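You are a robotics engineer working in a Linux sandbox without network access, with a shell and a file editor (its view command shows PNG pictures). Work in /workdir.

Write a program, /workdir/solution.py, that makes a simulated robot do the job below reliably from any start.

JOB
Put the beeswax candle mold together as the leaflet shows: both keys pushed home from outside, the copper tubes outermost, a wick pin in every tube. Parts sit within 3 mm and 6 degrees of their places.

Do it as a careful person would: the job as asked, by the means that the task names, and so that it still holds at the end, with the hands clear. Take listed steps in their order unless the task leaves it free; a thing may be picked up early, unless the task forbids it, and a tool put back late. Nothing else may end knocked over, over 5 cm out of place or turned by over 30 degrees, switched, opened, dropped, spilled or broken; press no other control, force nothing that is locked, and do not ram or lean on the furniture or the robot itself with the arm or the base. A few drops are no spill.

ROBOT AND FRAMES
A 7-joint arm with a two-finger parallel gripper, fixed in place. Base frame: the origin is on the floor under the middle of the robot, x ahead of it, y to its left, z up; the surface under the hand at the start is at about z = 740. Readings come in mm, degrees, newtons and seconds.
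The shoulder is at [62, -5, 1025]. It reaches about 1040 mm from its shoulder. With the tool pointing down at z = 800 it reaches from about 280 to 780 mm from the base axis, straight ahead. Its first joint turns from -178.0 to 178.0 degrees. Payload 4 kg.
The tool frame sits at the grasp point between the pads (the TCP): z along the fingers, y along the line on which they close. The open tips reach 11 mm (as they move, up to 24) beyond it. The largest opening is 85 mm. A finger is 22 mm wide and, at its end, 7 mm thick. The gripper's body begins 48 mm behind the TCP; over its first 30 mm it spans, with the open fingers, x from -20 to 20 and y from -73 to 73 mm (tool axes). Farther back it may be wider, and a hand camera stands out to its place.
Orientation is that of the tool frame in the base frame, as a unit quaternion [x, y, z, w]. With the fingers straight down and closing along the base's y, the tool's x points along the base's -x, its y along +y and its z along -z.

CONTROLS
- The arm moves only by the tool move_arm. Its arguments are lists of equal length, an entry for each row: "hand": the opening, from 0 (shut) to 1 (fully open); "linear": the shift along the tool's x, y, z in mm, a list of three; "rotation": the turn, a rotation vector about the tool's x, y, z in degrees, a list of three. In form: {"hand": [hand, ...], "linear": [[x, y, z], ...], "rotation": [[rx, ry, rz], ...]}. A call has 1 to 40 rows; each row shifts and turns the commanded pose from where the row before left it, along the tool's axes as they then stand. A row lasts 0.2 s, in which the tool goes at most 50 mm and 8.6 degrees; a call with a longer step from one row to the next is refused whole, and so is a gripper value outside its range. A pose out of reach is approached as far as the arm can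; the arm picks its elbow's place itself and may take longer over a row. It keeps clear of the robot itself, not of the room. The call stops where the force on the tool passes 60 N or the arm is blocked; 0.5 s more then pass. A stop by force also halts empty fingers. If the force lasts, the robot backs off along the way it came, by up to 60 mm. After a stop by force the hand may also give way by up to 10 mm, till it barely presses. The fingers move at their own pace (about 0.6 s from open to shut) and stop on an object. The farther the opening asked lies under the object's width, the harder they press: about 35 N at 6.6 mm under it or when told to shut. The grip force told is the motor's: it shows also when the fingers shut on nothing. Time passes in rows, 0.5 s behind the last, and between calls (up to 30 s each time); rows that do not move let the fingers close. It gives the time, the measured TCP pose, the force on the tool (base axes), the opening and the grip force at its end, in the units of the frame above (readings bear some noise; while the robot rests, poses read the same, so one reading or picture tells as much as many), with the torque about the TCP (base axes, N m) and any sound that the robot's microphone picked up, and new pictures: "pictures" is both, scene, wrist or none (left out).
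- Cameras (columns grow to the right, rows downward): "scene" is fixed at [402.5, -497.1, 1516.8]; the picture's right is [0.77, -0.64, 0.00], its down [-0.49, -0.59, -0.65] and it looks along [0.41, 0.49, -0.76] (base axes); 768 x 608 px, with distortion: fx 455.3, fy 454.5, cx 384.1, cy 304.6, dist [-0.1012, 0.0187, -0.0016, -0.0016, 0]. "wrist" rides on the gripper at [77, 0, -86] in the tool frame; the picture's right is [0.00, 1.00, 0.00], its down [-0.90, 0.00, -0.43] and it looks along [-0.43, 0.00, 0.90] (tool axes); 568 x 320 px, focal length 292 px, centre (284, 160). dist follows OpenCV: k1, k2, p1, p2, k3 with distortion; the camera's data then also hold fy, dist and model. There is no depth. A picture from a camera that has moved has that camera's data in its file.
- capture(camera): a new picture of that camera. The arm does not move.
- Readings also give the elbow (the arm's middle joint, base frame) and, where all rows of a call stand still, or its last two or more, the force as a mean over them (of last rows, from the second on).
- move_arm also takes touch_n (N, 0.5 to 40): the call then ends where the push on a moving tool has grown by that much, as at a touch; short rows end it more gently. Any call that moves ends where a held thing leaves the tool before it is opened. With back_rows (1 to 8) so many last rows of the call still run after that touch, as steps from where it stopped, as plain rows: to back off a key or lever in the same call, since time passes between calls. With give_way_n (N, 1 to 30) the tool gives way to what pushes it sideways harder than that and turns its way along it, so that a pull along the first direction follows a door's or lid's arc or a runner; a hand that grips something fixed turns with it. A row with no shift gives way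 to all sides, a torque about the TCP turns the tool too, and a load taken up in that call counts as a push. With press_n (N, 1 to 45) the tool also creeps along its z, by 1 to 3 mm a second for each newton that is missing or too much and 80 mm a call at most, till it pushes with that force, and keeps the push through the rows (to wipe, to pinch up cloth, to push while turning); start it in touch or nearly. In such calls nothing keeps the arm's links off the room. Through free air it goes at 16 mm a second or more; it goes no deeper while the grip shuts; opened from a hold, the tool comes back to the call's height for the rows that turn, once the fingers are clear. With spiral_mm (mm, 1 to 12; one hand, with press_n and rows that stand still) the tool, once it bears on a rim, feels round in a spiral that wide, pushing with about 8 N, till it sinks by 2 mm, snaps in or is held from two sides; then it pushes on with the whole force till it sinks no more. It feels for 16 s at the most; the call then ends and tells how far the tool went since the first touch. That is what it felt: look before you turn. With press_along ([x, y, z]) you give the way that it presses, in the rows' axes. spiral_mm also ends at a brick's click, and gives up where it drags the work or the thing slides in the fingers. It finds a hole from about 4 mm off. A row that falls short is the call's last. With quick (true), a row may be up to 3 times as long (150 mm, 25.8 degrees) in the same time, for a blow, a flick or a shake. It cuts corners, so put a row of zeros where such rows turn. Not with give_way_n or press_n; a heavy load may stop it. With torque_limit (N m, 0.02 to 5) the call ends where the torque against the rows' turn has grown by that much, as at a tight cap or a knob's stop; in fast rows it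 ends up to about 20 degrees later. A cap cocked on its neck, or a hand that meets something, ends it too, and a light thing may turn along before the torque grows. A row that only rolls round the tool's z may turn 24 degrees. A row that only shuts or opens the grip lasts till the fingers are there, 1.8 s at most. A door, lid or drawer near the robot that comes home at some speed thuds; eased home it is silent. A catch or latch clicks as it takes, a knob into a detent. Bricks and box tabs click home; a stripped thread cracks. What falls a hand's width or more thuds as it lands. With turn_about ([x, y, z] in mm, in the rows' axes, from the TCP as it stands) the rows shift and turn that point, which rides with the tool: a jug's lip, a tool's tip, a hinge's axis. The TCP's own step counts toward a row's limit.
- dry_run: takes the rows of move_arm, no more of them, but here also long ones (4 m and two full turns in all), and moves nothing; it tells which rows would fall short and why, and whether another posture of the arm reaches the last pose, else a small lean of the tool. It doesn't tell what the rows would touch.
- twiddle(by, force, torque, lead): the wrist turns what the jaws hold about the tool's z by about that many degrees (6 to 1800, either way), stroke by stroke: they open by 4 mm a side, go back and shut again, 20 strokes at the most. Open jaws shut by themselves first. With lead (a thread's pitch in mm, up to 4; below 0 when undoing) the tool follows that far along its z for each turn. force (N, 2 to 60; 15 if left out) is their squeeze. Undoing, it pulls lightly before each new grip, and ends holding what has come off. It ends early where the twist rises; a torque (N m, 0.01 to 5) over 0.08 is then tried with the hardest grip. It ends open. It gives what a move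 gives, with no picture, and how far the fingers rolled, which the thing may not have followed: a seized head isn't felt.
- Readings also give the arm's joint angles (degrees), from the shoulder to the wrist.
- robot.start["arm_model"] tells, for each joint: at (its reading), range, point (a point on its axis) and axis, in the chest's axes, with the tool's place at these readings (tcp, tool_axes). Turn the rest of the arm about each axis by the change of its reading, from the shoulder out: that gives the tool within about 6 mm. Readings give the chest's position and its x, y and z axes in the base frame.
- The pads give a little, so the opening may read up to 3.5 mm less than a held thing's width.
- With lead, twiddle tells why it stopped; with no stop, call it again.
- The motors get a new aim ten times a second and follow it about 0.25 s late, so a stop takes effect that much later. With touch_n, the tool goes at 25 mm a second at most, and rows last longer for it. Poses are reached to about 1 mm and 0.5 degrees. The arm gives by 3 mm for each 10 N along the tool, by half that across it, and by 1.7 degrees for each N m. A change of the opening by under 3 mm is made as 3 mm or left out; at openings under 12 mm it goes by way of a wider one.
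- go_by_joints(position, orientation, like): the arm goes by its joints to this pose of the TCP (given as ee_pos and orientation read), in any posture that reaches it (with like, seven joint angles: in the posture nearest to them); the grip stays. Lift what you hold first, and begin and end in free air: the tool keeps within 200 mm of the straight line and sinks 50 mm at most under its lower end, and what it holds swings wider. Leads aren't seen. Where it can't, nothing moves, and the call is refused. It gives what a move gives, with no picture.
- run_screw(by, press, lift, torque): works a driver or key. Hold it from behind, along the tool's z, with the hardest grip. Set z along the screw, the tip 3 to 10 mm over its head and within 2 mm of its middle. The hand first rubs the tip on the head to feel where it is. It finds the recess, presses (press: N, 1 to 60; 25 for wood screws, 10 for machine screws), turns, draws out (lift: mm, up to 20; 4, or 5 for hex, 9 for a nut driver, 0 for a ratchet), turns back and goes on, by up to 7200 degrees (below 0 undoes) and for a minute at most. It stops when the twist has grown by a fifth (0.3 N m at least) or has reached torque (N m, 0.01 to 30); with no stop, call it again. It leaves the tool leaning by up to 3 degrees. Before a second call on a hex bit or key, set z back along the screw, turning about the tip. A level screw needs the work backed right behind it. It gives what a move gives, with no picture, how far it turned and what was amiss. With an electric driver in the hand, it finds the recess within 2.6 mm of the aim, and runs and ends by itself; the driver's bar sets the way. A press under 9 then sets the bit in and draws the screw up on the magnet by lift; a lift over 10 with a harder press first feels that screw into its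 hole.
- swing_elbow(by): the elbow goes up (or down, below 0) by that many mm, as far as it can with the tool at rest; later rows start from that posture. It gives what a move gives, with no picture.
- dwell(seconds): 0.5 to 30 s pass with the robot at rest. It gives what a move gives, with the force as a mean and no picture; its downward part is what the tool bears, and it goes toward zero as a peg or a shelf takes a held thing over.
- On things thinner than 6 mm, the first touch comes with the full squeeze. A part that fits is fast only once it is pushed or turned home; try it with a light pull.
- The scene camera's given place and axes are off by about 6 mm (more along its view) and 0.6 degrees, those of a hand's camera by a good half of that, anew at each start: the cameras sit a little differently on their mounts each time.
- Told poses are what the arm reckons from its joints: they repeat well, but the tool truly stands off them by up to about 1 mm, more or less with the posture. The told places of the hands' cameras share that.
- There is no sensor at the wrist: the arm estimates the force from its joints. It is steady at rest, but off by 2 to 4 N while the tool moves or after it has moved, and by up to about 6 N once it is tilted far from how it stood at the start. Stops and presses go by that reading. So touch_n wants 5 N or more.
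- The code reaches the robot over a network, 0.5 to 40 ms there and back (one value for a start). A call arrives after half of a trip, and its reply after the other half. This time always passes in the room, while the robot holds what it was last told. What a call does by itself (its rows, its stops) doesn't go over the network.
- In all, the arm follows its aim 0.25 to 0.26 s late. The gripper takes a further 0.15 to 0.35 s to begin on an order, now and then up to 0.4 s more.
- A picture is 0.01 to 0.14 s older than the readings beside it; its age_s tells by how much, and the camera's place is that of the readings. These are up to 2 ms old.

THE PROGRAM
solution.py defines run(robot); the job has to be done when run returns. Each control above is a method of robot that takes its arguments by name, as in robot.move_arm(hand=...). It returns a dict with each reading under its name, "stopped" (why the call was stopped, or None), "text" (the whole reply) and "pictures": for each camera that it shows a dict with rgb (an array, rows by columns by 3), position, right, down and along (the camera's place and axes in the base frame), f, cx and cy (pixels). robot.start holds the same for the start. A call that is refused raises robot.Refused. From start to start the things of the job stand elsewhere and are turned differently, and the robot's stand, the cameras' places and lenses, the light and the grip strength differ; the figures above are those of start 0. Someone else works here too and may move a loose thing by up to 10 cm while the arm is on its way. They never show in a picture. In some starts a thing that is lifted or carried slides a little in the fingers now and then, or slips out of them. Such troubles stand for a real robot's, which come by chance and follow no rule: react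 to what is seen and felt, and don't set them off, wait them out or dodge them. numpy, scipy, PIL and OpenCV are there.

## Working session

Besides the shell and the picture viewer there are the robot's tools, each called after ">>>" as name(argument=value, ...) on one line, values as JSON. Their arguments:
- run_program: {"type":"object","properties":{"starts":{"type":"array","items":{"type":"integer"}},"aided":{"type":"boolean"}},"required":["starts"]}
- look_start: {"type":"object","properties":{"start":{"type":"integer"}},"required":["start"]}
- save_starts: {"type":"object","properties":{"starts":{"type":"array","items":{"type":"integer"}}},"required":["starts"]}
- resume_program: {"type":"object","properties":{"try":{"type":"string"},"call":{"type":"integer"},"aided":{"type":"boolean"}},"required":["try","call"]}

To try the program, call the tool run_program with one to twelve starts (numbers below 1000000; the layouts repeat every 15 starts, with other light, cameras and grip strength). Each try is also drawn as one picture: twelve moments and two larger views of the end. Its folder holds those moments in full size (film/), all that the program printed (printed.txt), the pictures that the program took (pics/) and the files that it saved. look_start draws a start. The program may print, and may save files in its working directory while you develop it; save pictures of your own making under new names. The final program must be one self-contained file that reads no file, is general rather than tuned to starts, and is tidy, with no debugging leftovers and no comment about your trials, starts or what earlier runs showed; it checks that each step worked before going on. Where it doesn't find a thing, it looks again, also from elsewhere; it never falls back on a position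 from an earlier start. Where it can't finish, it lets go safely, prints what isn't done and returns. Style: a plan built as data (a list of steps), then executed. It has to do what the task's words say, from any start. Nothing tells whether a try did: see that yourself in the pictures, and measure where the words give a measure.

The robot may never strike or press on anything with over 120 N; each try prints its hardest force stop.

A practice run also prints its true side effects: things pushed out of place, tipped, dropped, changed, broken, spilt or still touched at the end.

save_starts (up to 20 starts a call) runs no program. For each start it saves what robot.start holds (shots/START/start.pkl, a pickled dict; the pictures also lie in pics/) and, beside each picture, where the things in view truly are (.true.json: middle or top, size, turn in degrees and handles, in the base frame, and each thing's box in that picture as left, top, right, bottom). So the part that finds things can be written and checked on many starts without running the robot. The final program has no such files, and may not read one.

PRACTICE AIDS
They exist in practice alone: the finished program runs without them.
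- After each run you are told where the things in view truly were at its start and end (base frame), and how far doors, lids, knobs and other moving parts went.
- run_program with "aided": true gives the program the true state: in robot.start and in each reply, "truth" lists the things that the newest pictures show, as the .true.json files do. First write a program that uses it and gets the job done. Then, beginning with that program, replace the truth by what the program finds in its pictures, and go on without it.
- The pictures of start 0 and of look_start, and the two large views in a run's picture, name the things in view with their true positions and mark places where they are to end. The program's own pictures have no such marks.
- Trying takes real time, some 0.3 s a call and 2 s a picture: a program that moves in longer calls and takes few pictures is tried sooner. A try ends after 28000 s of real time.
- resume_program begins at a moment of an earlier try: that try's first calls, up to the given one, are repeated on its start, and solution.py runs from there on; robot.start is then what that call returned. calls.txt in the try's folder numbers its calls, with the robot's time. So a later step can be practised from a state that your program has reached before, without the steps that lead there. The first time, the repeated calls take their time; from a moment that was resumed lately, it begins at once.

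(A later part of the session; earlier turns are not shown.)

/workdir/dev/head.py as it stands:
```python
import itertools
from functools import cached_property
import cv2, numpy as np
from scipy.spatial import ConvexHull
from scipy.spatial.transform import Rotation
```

```bash
cd /workdir && ls -la . src dev runs && cat src/00_head.py src/10_geometry.py
```

```text
.:
total 60
drwxr-xr-x  9 agent agent  4096 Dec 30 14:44 .
drwxr-xr-x 22 root  root   4096 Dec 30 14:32 ..
drwxr-xr-x  2 agent agent  4096 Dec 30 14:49 dev
drwxr-xr-x  2 agent agent  4096 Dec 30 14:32 pics
drwxr-xr-x 22 agent agent  4096 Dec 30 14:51 runs
drwxr-xr-x 17 agent agent  4096 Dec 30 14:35 shots
-rw-r--r--  1 agent agent 16410 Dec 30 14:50 solution.py
drwxr-xr-x  2 agent agent  4096 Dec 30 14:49 src
drwxr-xr-x  3 agent agent  4096 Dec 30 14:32 start0
drwxr-xr-x  2 agent agent  4096 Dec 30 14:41 v

dev:
total 76
drwxr-xr-x 2 agent agent 4096 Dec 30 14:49 .
drwxr-xr-x 9 agent agent 4096 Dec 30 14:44 ..
-rw-r--r-- 1 agent agent 1540 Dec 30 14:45 cal0.pkl
-rw-r--r-- 1 agent agent  682 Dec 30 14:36 e1.py
-rw-r--r-- 1 agent agent 1067 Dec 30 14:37 e2.py
-rw-r--r-- 1 agent agent 1563 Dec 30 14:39 e3.py
-rw-r--r-- 1 agent agent  826 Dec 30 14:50 e4.py
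-rw-r--r-- 1 agent agent  161 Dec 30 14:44 head.py
-rw-r--r-- 1 agent agent  743 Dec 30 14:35 ls_true.py
-rw-r--r-- 1 agent agent 1418 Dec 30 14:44 m1.py
-rw-r--r-- 1 agent agent 1284 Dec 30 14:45 m2.py
-rw-r--r-- 1 agent agent 4060 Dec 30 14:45 m3.py
-rw-r--r-- 1 agent agent 2725 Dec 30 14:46 m4.py
-rw-r--r-- 1 agent agent 1036 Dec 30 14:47 m5.py
-rw-r--r-- 1 agent agent  656 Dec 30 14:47 m6.py
-rw-r--r-- 1 agent agent 6872 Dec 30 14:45 meas.py
-rw-r--r-- 1 agent agent  795 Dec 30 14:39 mont.py
-rw-r--r-- 1 agent agent 2622 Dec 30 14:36 xlib.py

runs:
total 88
drwxr-xr-x 22 agent agent 4096 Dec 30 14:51 .
drwxr-xr-x  9 agent agent 4096 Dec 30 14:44 ..
drwxr-xr-x  3 agent agent 4096 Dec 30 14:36 002_start9
drwxr-xr-x  4 agent agent 4096 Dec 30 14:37 003_start0
drwxr-xr-x  4 agent agent 4096 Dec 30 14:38 004_start0
drwxr-xr-x  4 agent agent 4096 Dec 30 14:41 005_start0
drwxr-xr-x  4 agent agent 4096 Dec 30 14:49 006_start0
drwxr-xr-x  4 agent agent 4096 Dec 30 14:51 007_start15
drwxr-xr-x  4 agent agent 4096 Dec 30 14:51 007_start16
drwxr-xr-x  4 agent agent 4096 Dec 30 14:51 007_start17
drwxr-xr-x  4 agent agent 4096 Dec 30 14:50 007_start18
drwxr-xr-x  4 agent agent 4096 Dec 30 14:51 007_start19
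drwxr-xr-x  4 agent agent 4096 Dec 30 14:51 007_start20
drwxr-xr-x  4 agent agent 4096 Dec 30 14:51 007_start21
drwxr-xr-x  4 agent agent 4096 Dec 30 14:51 007_start22
drwxr-xr-x  4 agent agent 4096 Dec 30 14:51 007_start23
drwxr-xr-x  4 agent agent 4096 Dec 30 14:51 007_start24
drwxr-xr-x  4 agent agent 4096 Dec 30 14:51 007_start25
drwxr-xr-x  4 agent agent 4096 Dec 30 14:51 007_start26
drwxr-xr-x  4 agent agent 4096 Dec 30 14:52 008_start27
drwxr-xr-x  4 agent agent 4096 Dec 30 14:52 008_start28
drwxr-xr-x  4 agent agent 4096 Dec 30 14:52 008_start29

src:
total 32
drwxr-xr-x 2 agent agent 4096 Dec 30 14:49 .
drwxr-xr-x 9 agent agent 4096 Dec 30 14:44 ..
-rw-r--r-- 1 agent agent  650 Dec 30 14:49 00_head.py
-rw-r--r-- 1 agent agent 6279 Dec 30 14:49 10_geometry.py
-rw-r--r-- 1 agent agent 4048 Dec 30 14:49 20_parts.py
-rw-r--r-- 1 agent agent 4607 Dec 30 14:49 40_arm.py
"""Puts the candle mold together: strip, ends, top, keys, tubes, wick pins.

The hand camera finds the parts by fitting their known shapes to its pictures. Each step of PLAN looks at
its part, picks a grasp that suits both the part and its place, measures the part in the fingers, sets it
in under a force guard and checks the outcome in a new picture. Lengths are in mm, angles in degrees.
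"""
import itertools
from dataclasses import dataclass
from functools import cached_property, lru_cache

import cv2
import numpy as np
from scipy.optimize import least_squares
from scipy.spatial import ConvexHull
from scipy.spatial.transform import Rotation

# ---------------------------------------------------------------- poses

X, Y, Z = np.eye(3)


def unit(v):
    v = np.asarray(v, float)
    return v / np.maximum(np.linalg.norm(v, axis=-1, keepdims=True), 1e-12)


def turn(axis, degrees):
    """Rotation matrix about an axis."""
    return Rotation.from_rotvec(unit(axis) * np.radians(degrees)).as_matrix()


def rotvec(R):
    return Rotation.from_matrix(R).as_rotvec(degrees=True)


def pose(p=(0, 0, 0), R=np.eye(3)):
    T = np.eye(4)
    T[:3, :3], T[:3, 3] = R, p
    return T


def spin(axis, degrees):
    return pose(R=turn(axis, degrees))


def flat(x, y, z, yaw):
    """Pose of a thing that stands level."""
    return pose((x, y, z), turn(Z, yaw))


def inv(T):
    return pose(-T[:3, :3].T @ T[:3, 3], T[:3, :3].T)


def apply(T, points):
    return np.asarray(points) @ T[:3, :3].T + T[:3, 3]


def shifted(T, by):
    return pose(T[:3, 3] + by, T[:3, :3])


def nudged(T, d):
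    """T shifted by d[:3] (mm) and turned about its own origin by d[3:] (radians), in the outer axes."""
    return pose(T[:3, 3] + d[:3], Rotation.from_rotvec(d[3:]).as_matrix() @ T[:3, :3])


def difference(A, B):
    """The nudge that takes B to A."""
    return np.r_[A[:3, 3] - B[:3, 3], np.radians(rotvec(A[:3, :3] @ B[:3, :3].T))]


def heading(v):
    return np.degrees(np.arctan2(v[1], v[0]))


def angle(a, b):
    return np.degrees(np.arccos(np.clip(unit(a) @ unit(b), -1, 1)))


def wrap(degrees):
    return (degrees + 180) % 360 - 180


def align(a, b):
    """The smallest rotation that takes direction a to direction b."""
    axis = np.cross(a, b)
    if np.linalg.norm(axis) < 1e-9:
        axis = np.cross(a, X if abs(unit(a)[0]) < 0.9 else Y)
    return turn(axis, angle(a, b))


# ---------------------------------------------------------------- shapes

def box(x, y, z):
    """Corners of a box; each argument is a range, or a full size about zero."""
    spans = [(-s / 2, s / 2) if np.isscalar(s) else s for s in (x, y, z)]
    return np.array(list(itertools.product(*spans)), float)


def ring(radius, z, x=0.0, y=0.0, sides=20):
    a = np.arange(sides) * 2 * np.pi / sides
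    return np.column_stack([x + radius * np.cos(a), y + radius * np.sin(a), np.full(sides, float(z))])


def lathe(*profile):
    """Corners of a convex turned body from (radius, z) pairs."""
    return np.vstack([ring(r, z) for r, z in profile])


def rectangle(dx, dy, z, x=0.0, y=0.0):
    return np.array([(x + a * dx / 2, y + b * dy / 2, z) for a, b in ((-1, -1), (1, -1), (1, 1), (-1, 1))], float)


class Solid:
    """A convex body: its corners, its faces as planes, and its edges."""

    def __init__(self, corners):
        hull = ConvexHull(corners)
        self.corners = hull.points[hull.vertices]
        planes = hull.equations[np.unique(hull.equations.round(4) + 0.0, axis=0, return_index=True)[1]]
        self.normals, self.offsets = planes[:, :3], planes[:, 3]
        self.centre = (self.corners.min(0) + self.corners.max(0)) / 2
        self.radius = np.linalg.norm(self.corners - self.centre, axis=1).max()
        self.facets = [(hull.points[s], e[:3]) for s, e in zip(hull.simplices, hull.equations)]
        self.edges = []
        for i, (simplex, neighbours) in enumerate(zip(hull.simplices, hull.neighbors)):
            for k, j in enumerate(neighbours):
                n1, n2 = hull.equations[i, :3], hull.equations[j, :3]
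                if j > i and n1 @ n2 < 0.9999:
                    self.edges.append((*hull.points[np.delete(simplex, k)], n1, n2))

    def distance(self, points):
        """Signed distance, understated beside edges and corners."""
        return (points @ self.normals.T + self.offsets).max(-1)

    def hides(self, points, eye):
        """Which of the points lie behind this body as seen from the eye."""
        at_point = points @ self.normals.T + self.offsets + 0.25
        at_eye = self.normals @ eye + self.offsets + 0.25
        with np.errstate(divide="ignore", invalid="ignore"):
            cut = at_point / (at_point - at_eye)
        enter = np.where(at_point > 0, np.where(at_eye > 0, 2.0, cut), 0.0).max(1)
        leave = np.where((at_eye > 0) & (at_point <= 0), cut, 1.0).min(1)
        return enter < leave


class Shape:
    """Convex pieces, each with a material, and the rims of their holes (corners, normal of the face)."""

    def __init__(self, pieces, rims=(), step=4.0):
        self.solids = [Solid(corners) for _, corners in pieces]
        self.materials = [material for material, _ in pieces]
        self.corners = np.vstack([s.corners for s in self.solids])
        self.radius = np.linalg.norm(self.corners, axis=1).max()
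        self.rims = [(np.asarray(corners, float), np.asarray(normal, float)) for corners, normal in rims]
        self.step = step

    def distance(self, points):
        return np.min([s.distance(points) for s in self.solids], axis=0)

    @cached_property
    def outline(self):
        """Points along all edges: place, tangent, the normals on both sides, and whether it is a crease."""
        rows = []
        edges = [(e, s) for s in self.solids for e in s.edges]
        edges += [((a, b, n, n), None) for c, n in self.rims for a, b in zip(c, np.roll(c, -1, 0))]
        for (a, b, n1, n2), solid in edges:
            count = max(1, int(np.linalg.norm(b - a) / self.step))
            points = a + np.outer((np.arange(count) + 0.5) / count, b - a)
            others = [s for s in self.solids if s is not solid]
            covered = np.zeros(count, int)
            if solid is not None and others:
                probes = points + 0.3 * unit([n1 + n2, n1 - n2, n2 - n1])[:, None]
                covered = (np.min([s.distance(probes) for s in others], axis=0) < 0).sum(0)
            crease = solid is None or n1 @ n2 < 0.8
            rows += [np.r_[p, unit(b - a), n1, n2, crease] for p in points[covered == 0]]
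            for p in points[(covered == 2) & crease]:
                buried = min(s.distance(p + 0.3 * unit(n1 - n2)) for s in others) < 0
                side, floor = (n2, -n1) if buried else (n1, -n2)
                rows.append(np.r_[p, unit(b - a), side, floor, True])
        rows = np.array(rows)
        return rows[:, :3], rows[:, 3:6], rows[:, 6:9], rows[:, 9:12], rows[:, 12] > 0
```

```bash
cd /workdir && cat src/20_parts.py src/40_arm.py dev/e4.py
```

```text
# ---------------------------------------------------------------- the things of the job

END_X = 118.0
TUBE_X = (np.arange(6) - 2.5) * 32.0
RACK_HOLES = [(x, y) for x in (-105.0, -40.0) for y in (-70.0, 0.0, 70.0)]
PIN_HOLES = [(x, y) for x in (40.0, 105.0) for y in (-70.0, 0.0, 70.0)]
SOCKETS = [(-5.0, -72.0), (95.0, -72.0)]
TRAY_HEIGHT = 8.0
RACK_HEIGHT = 43.6


def tube_shape(metal):
    return Shape([(metal, lathe((14.2, 54), (14.2, 40))), (metal, lathe((11.1, 40), (9.35, -38), (3.55, -54)))],
                 [(ring(10.1, 54), Z)], step=3.0)


def pin_shape():
    fin = np.vstack([box(17, 2.4, (26, 30.5)), rectangle(6, 2.4, 19)])
    cross = [("brass", c @ turn(Z, a)) for a in (0, 90) for c in (box(26, 2.4, (30.5, 33)), fin)]
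    return Shape([("red", lathe((5.6, 55.5), (7.4, 52.3), (7.4, 33))),
                  ("brass", np.vstack([ring(1.55, z, sides=6) for z in (-55.5, 30.5)]))] + cross, step=2.5)


def end_shape():
    hole = np.array([(0, -5.7, 38.4), (0, 5.7, 38.4), (0, 5.7, 51.1), (0, -5.7, 51.1)])
    return Shape([("wood", box(14, 56, (-51, 25))),
                  ("wood", np.vstack([box(14, 36, (25, 62.5)), rectangle(9, 28, 67)])),
                  ("wood", np.vstack([box(14, 36, (-63, -51)), rectangle(9, 30, -67)]))],
                 [(hole + 7 * s * X, s * X) for s in (-1, 1)], step=3.0)


SHAPES = {
    "base": Shape([("wood", box(290, 90, 24))],
                  [(rectangle(197.8, 31.7, 12), Z)] + [(rectangle(15.2, 37.2, 12, s * END_X), Z) for s in (-1, 1)]),
    "strip": Shape([("rubber", box(196, 30, 20))], [(ring(9.7, 10, x), Z) for x in TUBE_X]),
    "end": end_shape(),
    "top": Shape([("wood", box(290, 56, 14))],
                 [(c, s * Z) for s in (-1, 1) for c in [ring(11.8, 7 * s, x) for x in TUBE_X]
                  + [rectangle(15.4, 37.4, 7 * s, x) for x in (-END_X, END_X)]]),
    "key": Shape([("cream", box((3, 24), 18, (-10, 9.6))),
                  ("cream", np.vstack([box((-18, 3), 10.3, (-10, 1.1)), box((-24, -23), 6, (-8, -1))]))], step=2.0),
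    "pewter": tube_shape("pewter"),
    "copper": tube_shape("copper"),
    "pin": pin_shape(),
    "tray": Shape([("slate", box(299.5, 209.5, (0, TRAY_HEIGHT)))]
                  + [("pine", box(60, 38, (8, 26)) + (x, y, 0)) for x, y in SOCKETS]
                  + [("pine", box(8, 60, (8, 16.5)) + (x, 67, 0)) for x in (-96, 96)], step=6.0),
    "rack": Shape([("slate", box(279.5, 209.5, (0, TRAY_HEIGHT))),
                   ("pine", box((-130, -15), 190, (8, RACK_HEIGHT))), ("pine", box((20, 125), 190, (8, 58)))],
                  [(ring(11.3, RACK_HEIGHT, x, y, 12), Z) for x, y in RACK_HOLES], step=6.0),
}


# ---------------------------------------------------------------- the hand

def tip_reach(width):
    """How far the finger tips stand beyond the TCP at this opening."""
    return np.sqrt(57.15 ** 2 - (width / 2 - 4.9) ** 2) - 32.6


@lru_cache(maxsize=None)
def hand_shape(width):
    """The hand in the tool frame at an opening in whole mm."""
    def link(half, *outline):
        return np.array([(x, y, z) for x in (-half, half) for y, z in outline], float)

    y, z = width / 2, tip_reach(width)
    elbow = 54 + 0.2 * width
    finger = [link(11, (y, z - 38), (y, z - 3), (y + 7, z - 3), (y + 7, z - 38)),
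              link(8, (y, z - 3), (y, z), (y + 7, z), (y + 7, z - 3)),
              link(8, (y + 7, z - 42), (y + 7, z - 6.5), (y + 13.5, z - 6.5), (y + 13.5, z - 42)),
              link(14, (y + 1, z - 38), (y + 15, z - 38), (y + 32, z - 46), (y + 32, z - 58), (y + 1, z - 54)),
              link(14, (y + 19, z - 52), (y + 32, z - 48), (elbow + 2, -64), (elbow, -88), (30, -92)),
              link(20, (y + 1, z - 42), (y + 14, z - 42), (22, -80), (5, -80))]
    body = [box(40, 84, (-80, -52)), lathe((42, -76), (44, -140)), lathe((48, -140), (50, -360)),
            box((66, 106), 40, (-122, -86)), box((40, 100), 96, (-200, -122)), box((-76, -40), 44, (-140, -88))]
    return Shape([("hand", c * (1, s, 1)) for c in finger for s in (-1, 1)] + [("hand", c) for c in body])


# ---------------------------------------------------------------- the arm

DOWN = np.diag([1.0, -1.0, -1.0])
FULL_WIDTH = 85.0


def pointing(z, yaw):
    """Tool orientation with the fingers along z, leant there from straight down with the tool's x at this yaw."""
    return align(-Z, z) @ turn(Z, yaw) @ DOWN


class Kinematics:
    """Judges tool poses by the arm's posture with its elbow straight up."""

    def __init__(self, start):
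        model = start["arm_model"]
        chest = pose(start["chest position"], np.array(start["chest axes"]).T)
        points = apply(chest, model["point"] + [model["tcp"]])
        self.shoulder = np.r_[points[0, :2], points[1, 2]]
        self.upper, self.fore, self.hand = np.linalg.norm(points[[3, 5, 7]] - points[[1, 3, 5]], axis=1)
        self.limits = np.array(model["range"])[[3, 5, 6], 1]

    def posture(self, T):
        """The wrist's spare reach, and the angles of the elbow, the wrist's bend and the wrist's roll."""
        to_wrist = T[:3, 3] - self.hand * T[:3, 2] - self.shoulder
        far = np.linalg.norm(to_wrist)
        spare = self.upper + self.fore - far
        far = np.clip(far, self.upper - self.fore + 1, self.upper + self.fore - 1)
        along = (far ** 2 + self.upper ** 2 - self.fore ** 2) / (2 * far)
        out = unit(to_wrist)
        elbow = along * out + np.sqrt(self.upper ** 2 - along ** 2) * unit(Z - out[2] * out)
        forearm = far * out - elbow
        hinge = np.cross(T[:3, 2], forearm)
        return spare, angle(elbow, forearm), angle(forearm, T[:3, 2]), heading([hinge @ T[:3, 1], -hinge @ T[:3, 0]])

    def room(self, T):
        """How far the pose is from the nearest limit, counting a degree as a mm; below zero it is out of reach."""
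        spare, *angles = self.posture(T)
        return min(spare - 8, angles[1] - 14, *(self.limits - np.abs(angles) - (6, 6, 14)))

    def yaw(self, T):
        """The tool's yaw, counted so that it runs on smoothly over the wrist's whole roll."""
        level = align(T[:3, 2], -Z) @ T[:3, 0]
        about = heading(T[:3, 3] - self.shoulder) + self.posture(T)[3]
        return about + wrap(heading(level) - about)

    def line(self, A, B, step=40.0):
        """Poses from just after A to B, a row apart, that never roll the wrist through its stop."""
        a, b = self.yaw(A), self.yaw(B)
        turning = abs(b - a) + angle(A[:3, 2], B[:3, 2])
        count = int(max(np.linalg.norm(B[:3, 3] - A[:3, 3]) / step, turning / 7.5)) + 1
        return [pose(A[:3, 3] + u * (B[:3, 3] - A[:3, 3]),
                     pointing((1 - u) * A[:3, 2] + u * B[:3, 2], a + u * (b - a)))
                for u in np.arange(1, count + 1) / count]


class Arm:
    """Moves the tool through poses given in the base frame."""

    def __init__(self, robot):
        self.robot = robot
        self.kinematics = Kinematics(robot.start)
        self.read(robot.start)
        self.aim = self.tool
        self.opening = min(self.width, FULL_WIDTH)

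    def read(self, reply):
        self.reply = reply
        self.tool = pose(reply["ee_pos"], Rotation.from_quat(reply["orientation"]).as_matrix())
        self.width = reply["width"]
        self.force = np.array(reply["contact_force"])

    def follow(self, poses, settle=0, picture=False, **options):
        """One row for each pose, then some at rest. Returns why the arm stopped early, or None."""
        poses = list(poses)
        poses += [poses[-1] if poses else self.aim] * settle
        while poses:
            batch, poses = poses[:40], poses[40:]
            rows = [inv(a) @ b for a, b in zip([self.aim] + batch, batch)]
            self.read(self.robot.move_arm(
                hand=[float(self.opening / FULL_WIDTH)] * len(rows),
                linear=[r[:3, 3].tolist() for r in rows], rotation=[rotvec(r[:3, :3]).tolist() for r in rows],
                pictures="wrist" if picture and not poses else "none", **options))
            error = difference(self.tool, batch[-1])
            if self.reply["stopped"] or np.linalg.norm(error[:3]) > 6:
                self.aim = self.tool
                return self.reply["stopped"] or "fell short"
            self.aim = nudged(batch[-1], error * (0.5 if settle else 0.0))
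        return None

    def move(self, *targets, step=40.0, **options):
        poses = []
        for a, b in zip((self.aim,) + targets, targets):
            poses += self.kinematics.line(a, b, step)
        return self.follow(poses, **options)

    def grip(self, opening):
        self.opening = float(np.clip(opening, 0, FULL_WIDTH))
        self.follow([self.aim])

import pickle,time
def run(robot):
    A=Arm(robot); K=A.kinematics; out=[robot.start]
    A.move(pose(np.r_[A.aim[:2,3],1080],A.aim[:3,:3]))
    M=pose((77,0,-86),np.column_stack([[0,1,0],unit([-.9022,0,-.4312]),unit([-.4312,0,.9022])]))
    for r,az in((530,42),(730,40),(730,14),(510,8),(730,-10),(740,-32),(510,-28)):
        cam=pose(turn(Z,az)@[r,0,1150],turn(Z,az)@np.column_stack([-Y,-X,-Z]))
        s=A.move(cam@inv(M),settle=2,picture=True); out.append(A.reply)
        if s: print(s)
    b=[t for t in robot.start['truth'] if t['name']=='mold base'][0]; c=np.array(b['centre'])+12*Z
    for dy in(-95,0,95):
        R=pointing(-Z,heading(c)+dy); T=pose(c-280*R@M[:3,2]-R@M[:3,3],R)
        s=A.move(T,settle=2,picture=True); out.append(A.reply)
        if s: print(s)
    pickle.dump(out,open('survey.pkl','wb'))
```

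```bash
cd /workdir && cat dev/meas.py dev/mont.py dev/ls_true.py && python dev/ls_true.py | head -80
```

```text
"""parametric multi-view edge fit for measuring"""
import pickle,glob,sys
exec(open('/workdir/dev/head.py').read()); exec(open('/workdir/src/10_geometry.py').read())
from scipy.optimize import least_squares
from PIL import Image
np.set_printoptions(precision=2,suppress=True,linewidth=170)
MOUNT0=pose((77,0,-86),np.column_stack([[0,1,0],unit([-.9022,0,-.4312]),unit([-.4312,0,.9022])]))
class V:
    def __init__(s,f):
        d=pickle.load(open(f,'rb')); p=d['pic']; s.name=f.split('/')[-1][:-4]
        s.rgb=p['rgb']; s.f=p['f']; s.c=np.array([p['cx']-.5,p['cy']-.5]); s.width=d['width']
        R=Rotation.from_matrix(np.column_stack([p['right'],p['down'],p['along']])).as_matrix()
        s.cam0=pose(p['position'],R); s.tool=s.cam0@inv(MOUNT0); s.cam=s.cam0; s.told=pose(d['p'],d['R'])
        lab=cv2.cvtColor(s.rgb.astype(np.float32)/255,cv2.COLOR_RGB2Lab); s.lab=cv2.GaussianBlur(lab,(0,0),0.6)
    def proj(s,P,cam=None):
        q=apply(inv(s.cam if cam is None else cam),P); return q[:,:2]/q[:,2:]*s.f+s.c
    def ray(s,uv):
        return s.cam[:3,:3]@np.r_[(np.array(uv)-s.c)/s.f,1]
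    def onz(s,uv,z):
        r=s.ray(uv); return s.cam[:3,3]+r*(z-s.cam[2,3])/r[2]
    def onplane(s,uv,p,n):
        r=s.ray(uv); return s.cam[:3,3]+r*((p-s.cam[:3,3])@n)/(r@n)
def visible(sh,T,cam,occl=()):
    p,t,n1,n2,cr=sh.outline; eye=apply(inv(T),cam[:3,3]); d=unit(eye-p)
    a,b=(d*n1).sum(1),(d*n2).sum(1)
    ok=((a>0)!=(b>0))|(cr&(a>0.1)&(b>0.1))
    i=np.nonzero(ok)[0]
    for s in sh.solids: i=i[~s.hides(p[i],eye)]
    for o,To in occl:
        M=inv(To)@T
        for s in o.solids: i=i[~s.hides(apply(M,p[i]),apply(M,eye))]
    return i
def search(v,uv,nrm,R):
    s=np.arange(-R-1,R+1.01,0.5); tg=nrm[:,::-1]*[1,-1]
    prof=0
    for k in(-1,0,1):
        g=(uv[:,None]+s[None,:,None]*nrm[:,None]+k*tg[:,None]).astype(np.float32)
        prof=prof+cv2.remap(v.lab,g[...,0],g[...,1],cv2.INTER_CUBIC,borderMode=cv2.BORDER_REPLICATE)/3
    g=np.linalg.norm((prof[:,2:]-prof[:,:-2])*[1,.7,.7],axis=2); s=s[1:-1]
    pk=(g[:,1:-1]>=g[:,:-2])&(g[:,1:-1]>g[:,2:])
    sc=pk*np.minimum(g[:,1:-1],12)*np.exp(-.5*(s[1:-1]/(R*.7))**2)
    j=sc.argmax(1)+1; r=np.arange(len(uv)); a,b,c=g[r,j-1],g[r,j],g[r,j+1]
    off=s[j]+.5*np.clip(.5*(a-c)/np.minimum(a-2*b+c,-1e-6),-1,1)
    return off,np.where(sc.max(1)>0,b,0)
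def draw(v,items,scale=3,crop=None,occl=()):
    im=cv2.resize(v.rgb,None,fx=scale,fy=scale,interpolation=cv2.INTER_CUBIC)
    for sh,T in items:
        i=visible(sh,T,v.cam,occl); uv=(v.proj(apply(T,sh.outline[0][i]))+.5)*scale-.5
        for u in uv:
            if np.abs(u).max()<1e4: cv2.circle(im,(int(round(u[0])),int(round(u[1]))),1,(0,255,255),-1)
    if crop is not None: im=im[crop[1]*scale:crop[3]*scale,crop[0]*scale:crop[2]*scale]
    return im
def fingermask(v,uv):
    x=np.abs(uv[:,0]-283.5); return (uv[:,1]>212)&(x>95)&(x<135+(uv[:,1]-212)*1.05)
def pfit(views,segs,x0,free,Rs=(6,4,2.5,1.5,1.5),verbose=True,prior=None,mask=True):
    """segs(x,view)->(P,tangent,cam) points valid for this view with fixed count given sel; x dict"""
    x=dict(x0)
    for R in Rs:
        obs=[]
        for v in views:
            P,t,cam,vis=segs(x,v,True)
            uv=v.proj(P,cam); tg=unit(v.proj(P+.1*t,cam)-uv); n=tg[:,::-1]*[1,-1]
            ok=vis&(uv[:,0]>4)&(uv[:,0]<563)&(uv[:,1]>4)&(uv[:,1]<315)&(apply(inv(cam),P)[:,2]>20)
            if mask: ok&=~fingermask(v,uv)
            i=np.nonzero(ok)[0]
            if not len(i): continue
            off,g=search(v,uv[i],n[i],R); k=g>1.0
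            obs.append((v,i[k],uv[i][k]+off[k,None]*n[i][k],n[i][k],np.minimum(g[k]/5,1)))
        def res(z):
            y=dict(x);y.update(zip(free,z)); out=[]
            for v,i,q,n,w in obs:
                P,t,cam,_=segs(y,v,False); out.append(((v.proj(P[i],cam)-q)*n).sum(1)*w)
            if prior: out.append([(y[k]-m)/s for k,(m,s) in prior.items()])
            return np.concatenate(out)
        r=least_squares(res,[x[k] for k in free],loss='soft_l1',f_scale=R/6,x_scale='jac',max_nfev=15,diff_step=None)
        x.update(zip(free,r.x))
    if verbose: print({k:round(float(x[k]),2) for k in free if not k.startswith('_')},'med',np.median(np.abs(r.fun)).round(3),len(r.fun))
    return x
def loop(c,n=10):
    c=np.asarray(c,float); a,b=c,np.roll(c,-1,0); u=((np.arange(n)+.5)/n*.9+.05)[None,:,None]
    return (a[:,None]+u*(b-a)[:,None]).reshape(-1,3),np.repeat(unit(b-a),n,0)
def circ(r,z,x=0,y=0,n=24):
    a=np.arange(n)*2*np.pi/n; return np.c_[x+r*np.cos(a),y+r*np.sin(a),np.full(n,z)],np.c_[-np.sin(a),np.cos(a),0*a]
def cat(*l): return np.vstack([a for a,b in l]),np.vstack([b for a,b in l])
def P6(x,p): return pose([x[p+k] for k in'xyz'],Rotation.from_euler('ZYX',[x[p+'yaw'],x.get(p+'pitch',0),x.get(p+'roll',0)],degrees=True).as_matrix())
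def D6(x,p): return nudged(np.eye(4),np.r_[[x.get(p+k,0) for k in'xyz'],np.radians([x.get(p+k,0) for k in'abc'])])
def save(ims,f,cols=2):
    h=max(i.shape[0] for i in ims);w=max(i.shape[1] for i in ims); M=np.zeros((h*((len(ims)+cols-1)//cols),w*cols,3),np.uint8)
    for k,i in enumerate(ims): M[k//cols*h:k//cols*h+i.shape[0],k%cols*w:k%cols*w+i.shape[1]]=i
    Image.fromarray(M).save(f)
def load0(names,R='/workdir/runs/005_start0/'):
    c=pickle.load(open('/workdir/dev/cal0.pkl','rb')); out=[]
    for n in names.split():
        v=V(R+n+'.pkl'); v.cam=v.tool@MOUNT0@D6(c,'m'); out.append(v)
    return out
def tri(*obs):
    A=0;b=0
    for v,uv in obs:
        d=unit(v.ray(uv)); M=np.eye(3)-np.outer(d,d); A=A+M; b=b+M@v.cam[:3,3]
    return np.linalg.solve(A,b)
def shapefit(views,make,x,free,p='p',Rs=(4,2.5,1.5,1.5),occl=(),mask=True):
    """make(x)->Shape; edges matched by index through linearisation"""
    sh0=make(x); edges=lambda sh:[e for s in sh.solids for e in s.edges]
    # express samples as convex combinations of piece corners
    def raw(x): return np.vstack([c for _,c in make(x,True)[0]]+[c for c,_ in make(x,True)[1]])
    C=raw(x); P,t=sh0.outline[:2]; ia=[];ib=[];u=[]
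    E=[(a,b) for a,b,_,_ in edges(sh0)]+[(a,b) for c,_ in sh0.rims for a,b in zip(c,np.roll(c,-1,0))]
    A=np.array([e[0] for e in E]);B=np.array([e[1] for e in E]);D=B-A
    for q,tt in zip(P,t):
        s=np.clip(((q-A)*D).sum(1)/(D*D).sum(1),0,1); k=(np.linalg.norm(A+s[:,None]*D-q,axis=1)+np.linalg.norm(unit(D)-tt,axis=1)).argmin()
        ia.append(np.linalg.norm(C-A[k],axis=1).argmin());ib.append(np.linalg.norm(C-B[k],axis=1).argmin());u.append(s[k])
    u=np.array(u)[:,None]
    def segs(x,v,first):
        C=raw(x); T=P6(x,p); Q=C[ia]*(1-u)+C[ib]*u; vis=None
        if first: vis=np.zeros(len(Q),bool); vis[visible(sh0,T,v.cam,occl)]=True
        return apply(T,Q),unit(C[ib]-C[ia])@T[:3,:3].T,v.cam,vis
    return pfit(views,segs,x,free,Rs,mask=mask)
def maker(f):
    def m(x,raw=False):
        r=f(x); return r if raw else Shape(*r,step=2.0)
    return m
import sys,pickle,numpy as np
from PIL import Image, ImageDraw
def load(f):
    return Image.fromarray(pickle.load(open(f,'rb'))['pic']['rgb']) if f.endswith('pkl') else Image.open(f).convert('RGB')
out,cols,scale=sys.argv[1],int(sys.argv[2]),float(sys.argv[3])
fs=sys.argv[4:]; crop=None
if fs[0].startswith('crop='): crop=[int(v) for v in fs[0][5:].split(',')]; fs=fs[1:]
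ims=[load(f) for f in fs]
if crop: ims=[i.crop(crop) for i in ims]
w,h=int(max(i.width for i in ims)*scale),int(max(i.height for i in ims)*scale)
M=Image.new('RGB',(w*cols,h*((len(ims)+cols-1)//cols)))
for k,i in enumerate(ims):
    j=i.resize((int(i.width*scale),int(i.height*scale)),Image.LANCZOS); ImageDraw.Draw(j).text((3,3),fs[k].split('/')[-1],fill=(255,255,0))
    M.paste(j,((k%cols)*w,(k//cols)*h))
M.save(out)
import json,sys,pickle
for s in range(15):
    d=pickle.load(open(f'shots/{s}/start.pkl','rb'))
    t=json.load(open(f'shots/{s}/pics/000_scene.true.json'))['things']
    t2=json.load(open(f'shots/{s}/pics/000_wrist.true.json'))['things']
    sc=d['pictures']['scene']
    print('==',s,d['ee_pos'],d['orientation'],'chest',d['chest position'],'cam',sc['position'],sc['rgb'].shape,sc['f'],d['pictures']['wrist']['f'],d['pictures']['wrist']['rgb'].shape, len(t),len(t2))
    for x in sorted(t,key=lambda x:x['name']):
        if x['name']=='wick pin' and x['tilt']<10: continue
        if 'tube' in x['name'] and x['tilt']<10: continue
        print('   ',x['name'][:9],[int(v) for v in x['centre']],int(x['yaw']),x['tilt'],end=';')
    print()
== 0 [473.1, 267.3, 1024.1] [0.001, 1.0, 0.0, 0.0] chest [0.1, -0.1, 1024.8] cam [ 402.5 -497.1 1516.8] (608, 768, 3) 455.3 291.8 (320, 568, 3) 16 16
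    locking k [599, 303, 750] -122 0;    locking k [496, 417, 758] -77 0;    mold base [589, 135, 752] -40 0;    mold end [580, 363, 816] -90 0;    mold end [680, 363, 816] -90 0;    mold top [571, 545, 759] -164 5;    pewter tu [472, -28, 751] 114 86;    sealing s [625, 427, 758] 0 0;
== 1 [460.3, -6.1, 1082.3] [0.0, 1.0, 0.0, 0.001] chest [0.1, -0.0, 1024.8] cam [ 223.2  648.4 1516.6] (608, 768, 3) 426.3 291.8 (320, 568, 3) 16 16
    locking k [502, 414, 750] 7 0;    locking k [570, 401, 750] -142 0;    mold base [605, 203, 752] 17 0;    mold end [580, 463, 816] -90 0;    mold end [680, 463, 816] -90 0;    mold top [551, 619, 764] -14 0;    pewter tu [465, 59, 751] -106 87;    pewter tu [759, -184, 751] -42 87;    sealing s [625, 527, 758] 0 0;
== 2 [289.6, 364.1, 1099.3] [0.001, 1.0, 0.001, 0.0] chest [-0.2, -0.0, 1024.8] cam [ 398.8 -496.2 1516.8] (608, 768, 3) 366.4 291.8 (320, 568, 3) 16 16
    locking k [442, 335, 750] -126 0;    locking k [456, 407, 758] 175 0;    mold base [614, 192, 752] -76 0;    mold end [530, 413, 816] -90 0;    mold end [630, 413, 816] -90 0;    mold top [500, 595, 759] 21 5;    pewter tu [381, -159, 751] -177 87;    pewter tu [731, -198, 751] 75 87;    sealing s [575, 477, 758] 0 0;
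== 3 [495.7, -60.1, 1048.3] [0.001, 1.0, 0.0, 0.0] chest [-0.0, 0.0, 1024.7] cam [ 222.8  498.2 1356.4] (608, 768, 3) 362.4 291.8 (320, 568, 3) 16 16
    locking k [382, 465, 758] -127 22;    locking k [471, 337, 750] 64 0;    mold base [585, 217, 752] -14 0;    mold end [530, 413, 816] -90 0;    mold end [630, 413, 816] -90 0;    mold top [558, 635, 747] -2 0;    pewter tu [618, -3, 751] -105 87;    sealing s [575, 477, 758] 0 0;
== 4 [377.3, 262.8, 1102.7] [0.0, 1.0, 0.0, 0.0] chest [-0.1, 0.0, 1024.8] cam [ 222.8 -496.3 1357.7] (608, 768, 3) 449.0 291.8 (320, 568, 3) 16 16
    locking k [353, 517, 758] -10 0;    locking k [374, 427, 758] -28 26;    mold base [486, 223, 752] 151 0;    mold end [480, 463, 816] -90 0;    mold end [580, 463, 816] -90 0;    mold top [447, 655, 759] 18 5;    pewter tu [512, -226, 751] -85 87;    sealing s [525, 527, 758] 0 0;
== 5 [481.7, -17.2, 1025.2] [0.001, 1.0, 0.0, 0.001] chest [0.3, -0.0, 1024.8] cam [ 402.2  647.1 1356.6] (608, 768, 3) 315.5 291.8 (320, 568, 3) 16 16
    locking k [360, 478, 758] -39 0;    locking k [343, 385, 750] -54 0;    mold base [465, 263, 752] 101 0;    mold end [480, 463, 816] -90 0;    mold end [580, 463, 816] -90 0;    mold top [485, 602, 764] 0 0;    pewter tu [457, 60, 751] 50 87;    pewter tu [679, -130, 751] -23 87;    pewter tu [357, -219, 751] 57 87;    sealing s [525, 527, 758] 0 0;
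== 6 [443.0, -133.0, 1072.7] [-0.001, 1.0, -0.001, -0.001] chest [0.0, -0.1, 1024.9] cam [ 398.9  646.8 1516.4] (608, 768, 3) 364.3 291.8 (320, 568, 3) 16 16
    locking k [469, 251, 750] -176 0;    locking k [398, 341, 758] -16 0;    mold base [544, 81, 752] 1 0;    mold end [528, 307, 816] -95 0;    mold end [628, 299, 816] -95 0;    mold top [545, 445, 764] -5 0;    pewter tu [582, -386, 751] -122 87;    sealing s [578, 367, 758] -5 0;
== 7 [299.0, 349.5, 1042.1] [0.0, 1.0, 0.001, 0.002] chest [-0.1, -0.0, 1024.8] cam [ 401.4 -496.6 1516.7] (608, 768, 3) 382.2 291.8 (320, 568, 3) 16 16
    locking k [537, 411, 754] 120 13;    locking k [381, 424, 756] -156 22;    mold base [539, 212, 752] -116 0;    mold end [489, 464, 816] -90 0;    mold end [589, 463, 816] -90 0;    mold top [469, 671, 756] 12 21;    pewter tu [331, -30, 751] -12 87;    pewter tu [694, -171, 751] -158 87;    pewter tu [646, -142, 751] 172 87;    sealing s [534, 527, 758] 0 0;
== 8 [491.9, -127.7, 1028.9] [0.0, 1.0, 0.0, 0.0] chest [0.1, 0.0, 1024.7] cam [  51.9  646.5 1517. ] (608, 768, 3) 424.0 291.8 (320, 568, 3) 16 16
    locking k [421, 425, 758] 0 0;    locking k [464, 330, 758] 0 0;    mold base [486, 152, 752] 78 0;    mold end [530, 363, 816] -90 0;    mold end [630, 363, 816] -90 0;    mold top [535, 502, 764] 0 0;    pewter tu [455, -48, 751] -112 87;    pewter tu [722, -262, 751] 164 87;    sealing s [575, 427, 758] 0 0;
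== 9 [395.5, 279.9, 1053.1] [0.0, 1.0, 0.0, 0.0] chest [0.0, 0.0, 1024.7] cam [ 400.2 -645.9 1517.1] (608, 768, 3) 376.3 291.8 (320, 568, 3) 16 16
    locking k [489, 273, 758] 23 0;    locking k [556, 190, 750] -32 0;    mold base [603, 75, 752] -175 0;    mold end [580, 263, 816] -90 0;    mold end [680, 263, 816] -90 0;    mold top [585, 402, 764] 0 0;    pewter tu [479, -160, 751] 135 87;    pewter tu [790, -349, 751] -142 87;    pewter tu [613, -344, 799] -155 24;    sealing s [625, 327, 758] 0 0;
== 10 [446.0, 111.9, 1012.8] [0.0, 1.0, 0.0, 0.0] chest [-0.1, -0.1, 1024.7] cam [ 402.4 -647.1 1516.7] (608, 768, 3) 401.2 291.8 (320, 568, 3) 16 16
    locking k [390, 310, 758] -46 0;    locking k [559, 187, 750] -110 0;    mold base [560, -3, 752] 132 0;    mold end [530, 263, 816] -90 0;    mold end [630, 263, 816] -90 0;    mold top [548, 419, 764] 178 0;    pewter tu [429, -429, 751] 47 87;    pewter tu [699, -342, 751] 1 87;    sealing s [575, 327, 758] 0 0;
== 11 [448.6, -41.5, 1103.9] [-0.001, 1.0, -0.001, 0.001] chest [-0.1, -0.0, 1024.7] cam [ 399.7 -495.9 1357.1] (608, 768, 3) 361.6 291.8 (320, 568, 3) 16 16
    locking k [371, 425, 758] 0 0;    locking k [565, 302, 750] 165 0;    mold base [465, 114, 752] 93 0;    mold end [480, 363, 816] -90 0;    mold end [580, 363, 816] -90 0;    mold top [494, 550, 758] 156 4;    pewter tu [345, -34, 751] 8 87;    pewter tu [677, -265, 751] 152 87;    sealing s [525, 427, 758] 0 0;
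== 12 [335.3, 273.8, 1057.1] [0.002, 1.0, 0.0, 0.0] chest [-0.1, 0.0, 1024.7] cam [ 401.4 -496.7 1516.6] (608, 768, 3) 434.2 291.8 (320, 568, 3) 16 16
    locking k [421, 375, 758] 0 0;    locking k [617, 245, 750] -18 0;    mold base [537, 40, 752] 35 0;    mold end [530, 313, 816] -90 0;    mold end [630, 313, 816] -90 0;    mold top [543, 537, 756] 50 5;    pewter tu [463, -387, 751] 80 87;    pewter tu [756, -308, 751] -43 86;    sealing s [575, 377, 758] 0 0;
== 13 [332.8, 317.5, 1095.6] [0.0, 1.0, 0.0, 0.0] chest [0.0, 0.1, 1024.7] cam [ 400.9 -496.8 1516.3] (608, 768, 3) 388.5 291.8 (320, 568, 3) 16 16
    locking k [476, 384, 758] -100 0;    locking k [519, 406, 758] 105 0;    mold base [605, 167, 752] -2 0;    mold end [578, 398, 816] -87 0;    mold end [678, 403, 816] -87 0;    mold top [618, 618, 753] -132 3;    pewter tu [433, -185, 751] -7 87;    pewter tu [525, -402, 750] -46 89;    sealing s [620, 465, 758] 3 0;
== 14 [338.0, 311.6, 1092.5] [0.0, 1.0, 0.0, 0.0] chest [0.2, -0.1, 1024.9] cam [ 401.7 -496.4 1516.9] (608, 768, 3) 430.1 291.8 (320, 568, 3) 16 16
    locking k [421, 475, 758] 0 0;    locking k [546, 332, 750] 133 0;    mold base [568, 159, 752] -165 0;    mold end [530, 413, 816] -90 0;    mold end [630, 413, 816] -90 0;    mold top [498, 572, 764] 5 0;    pewter tu [428, -15, 751] -74 87;    pewter tu [538, -106, 759] 6 87;    sealing s [575, 477, 758] 0 0;
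```

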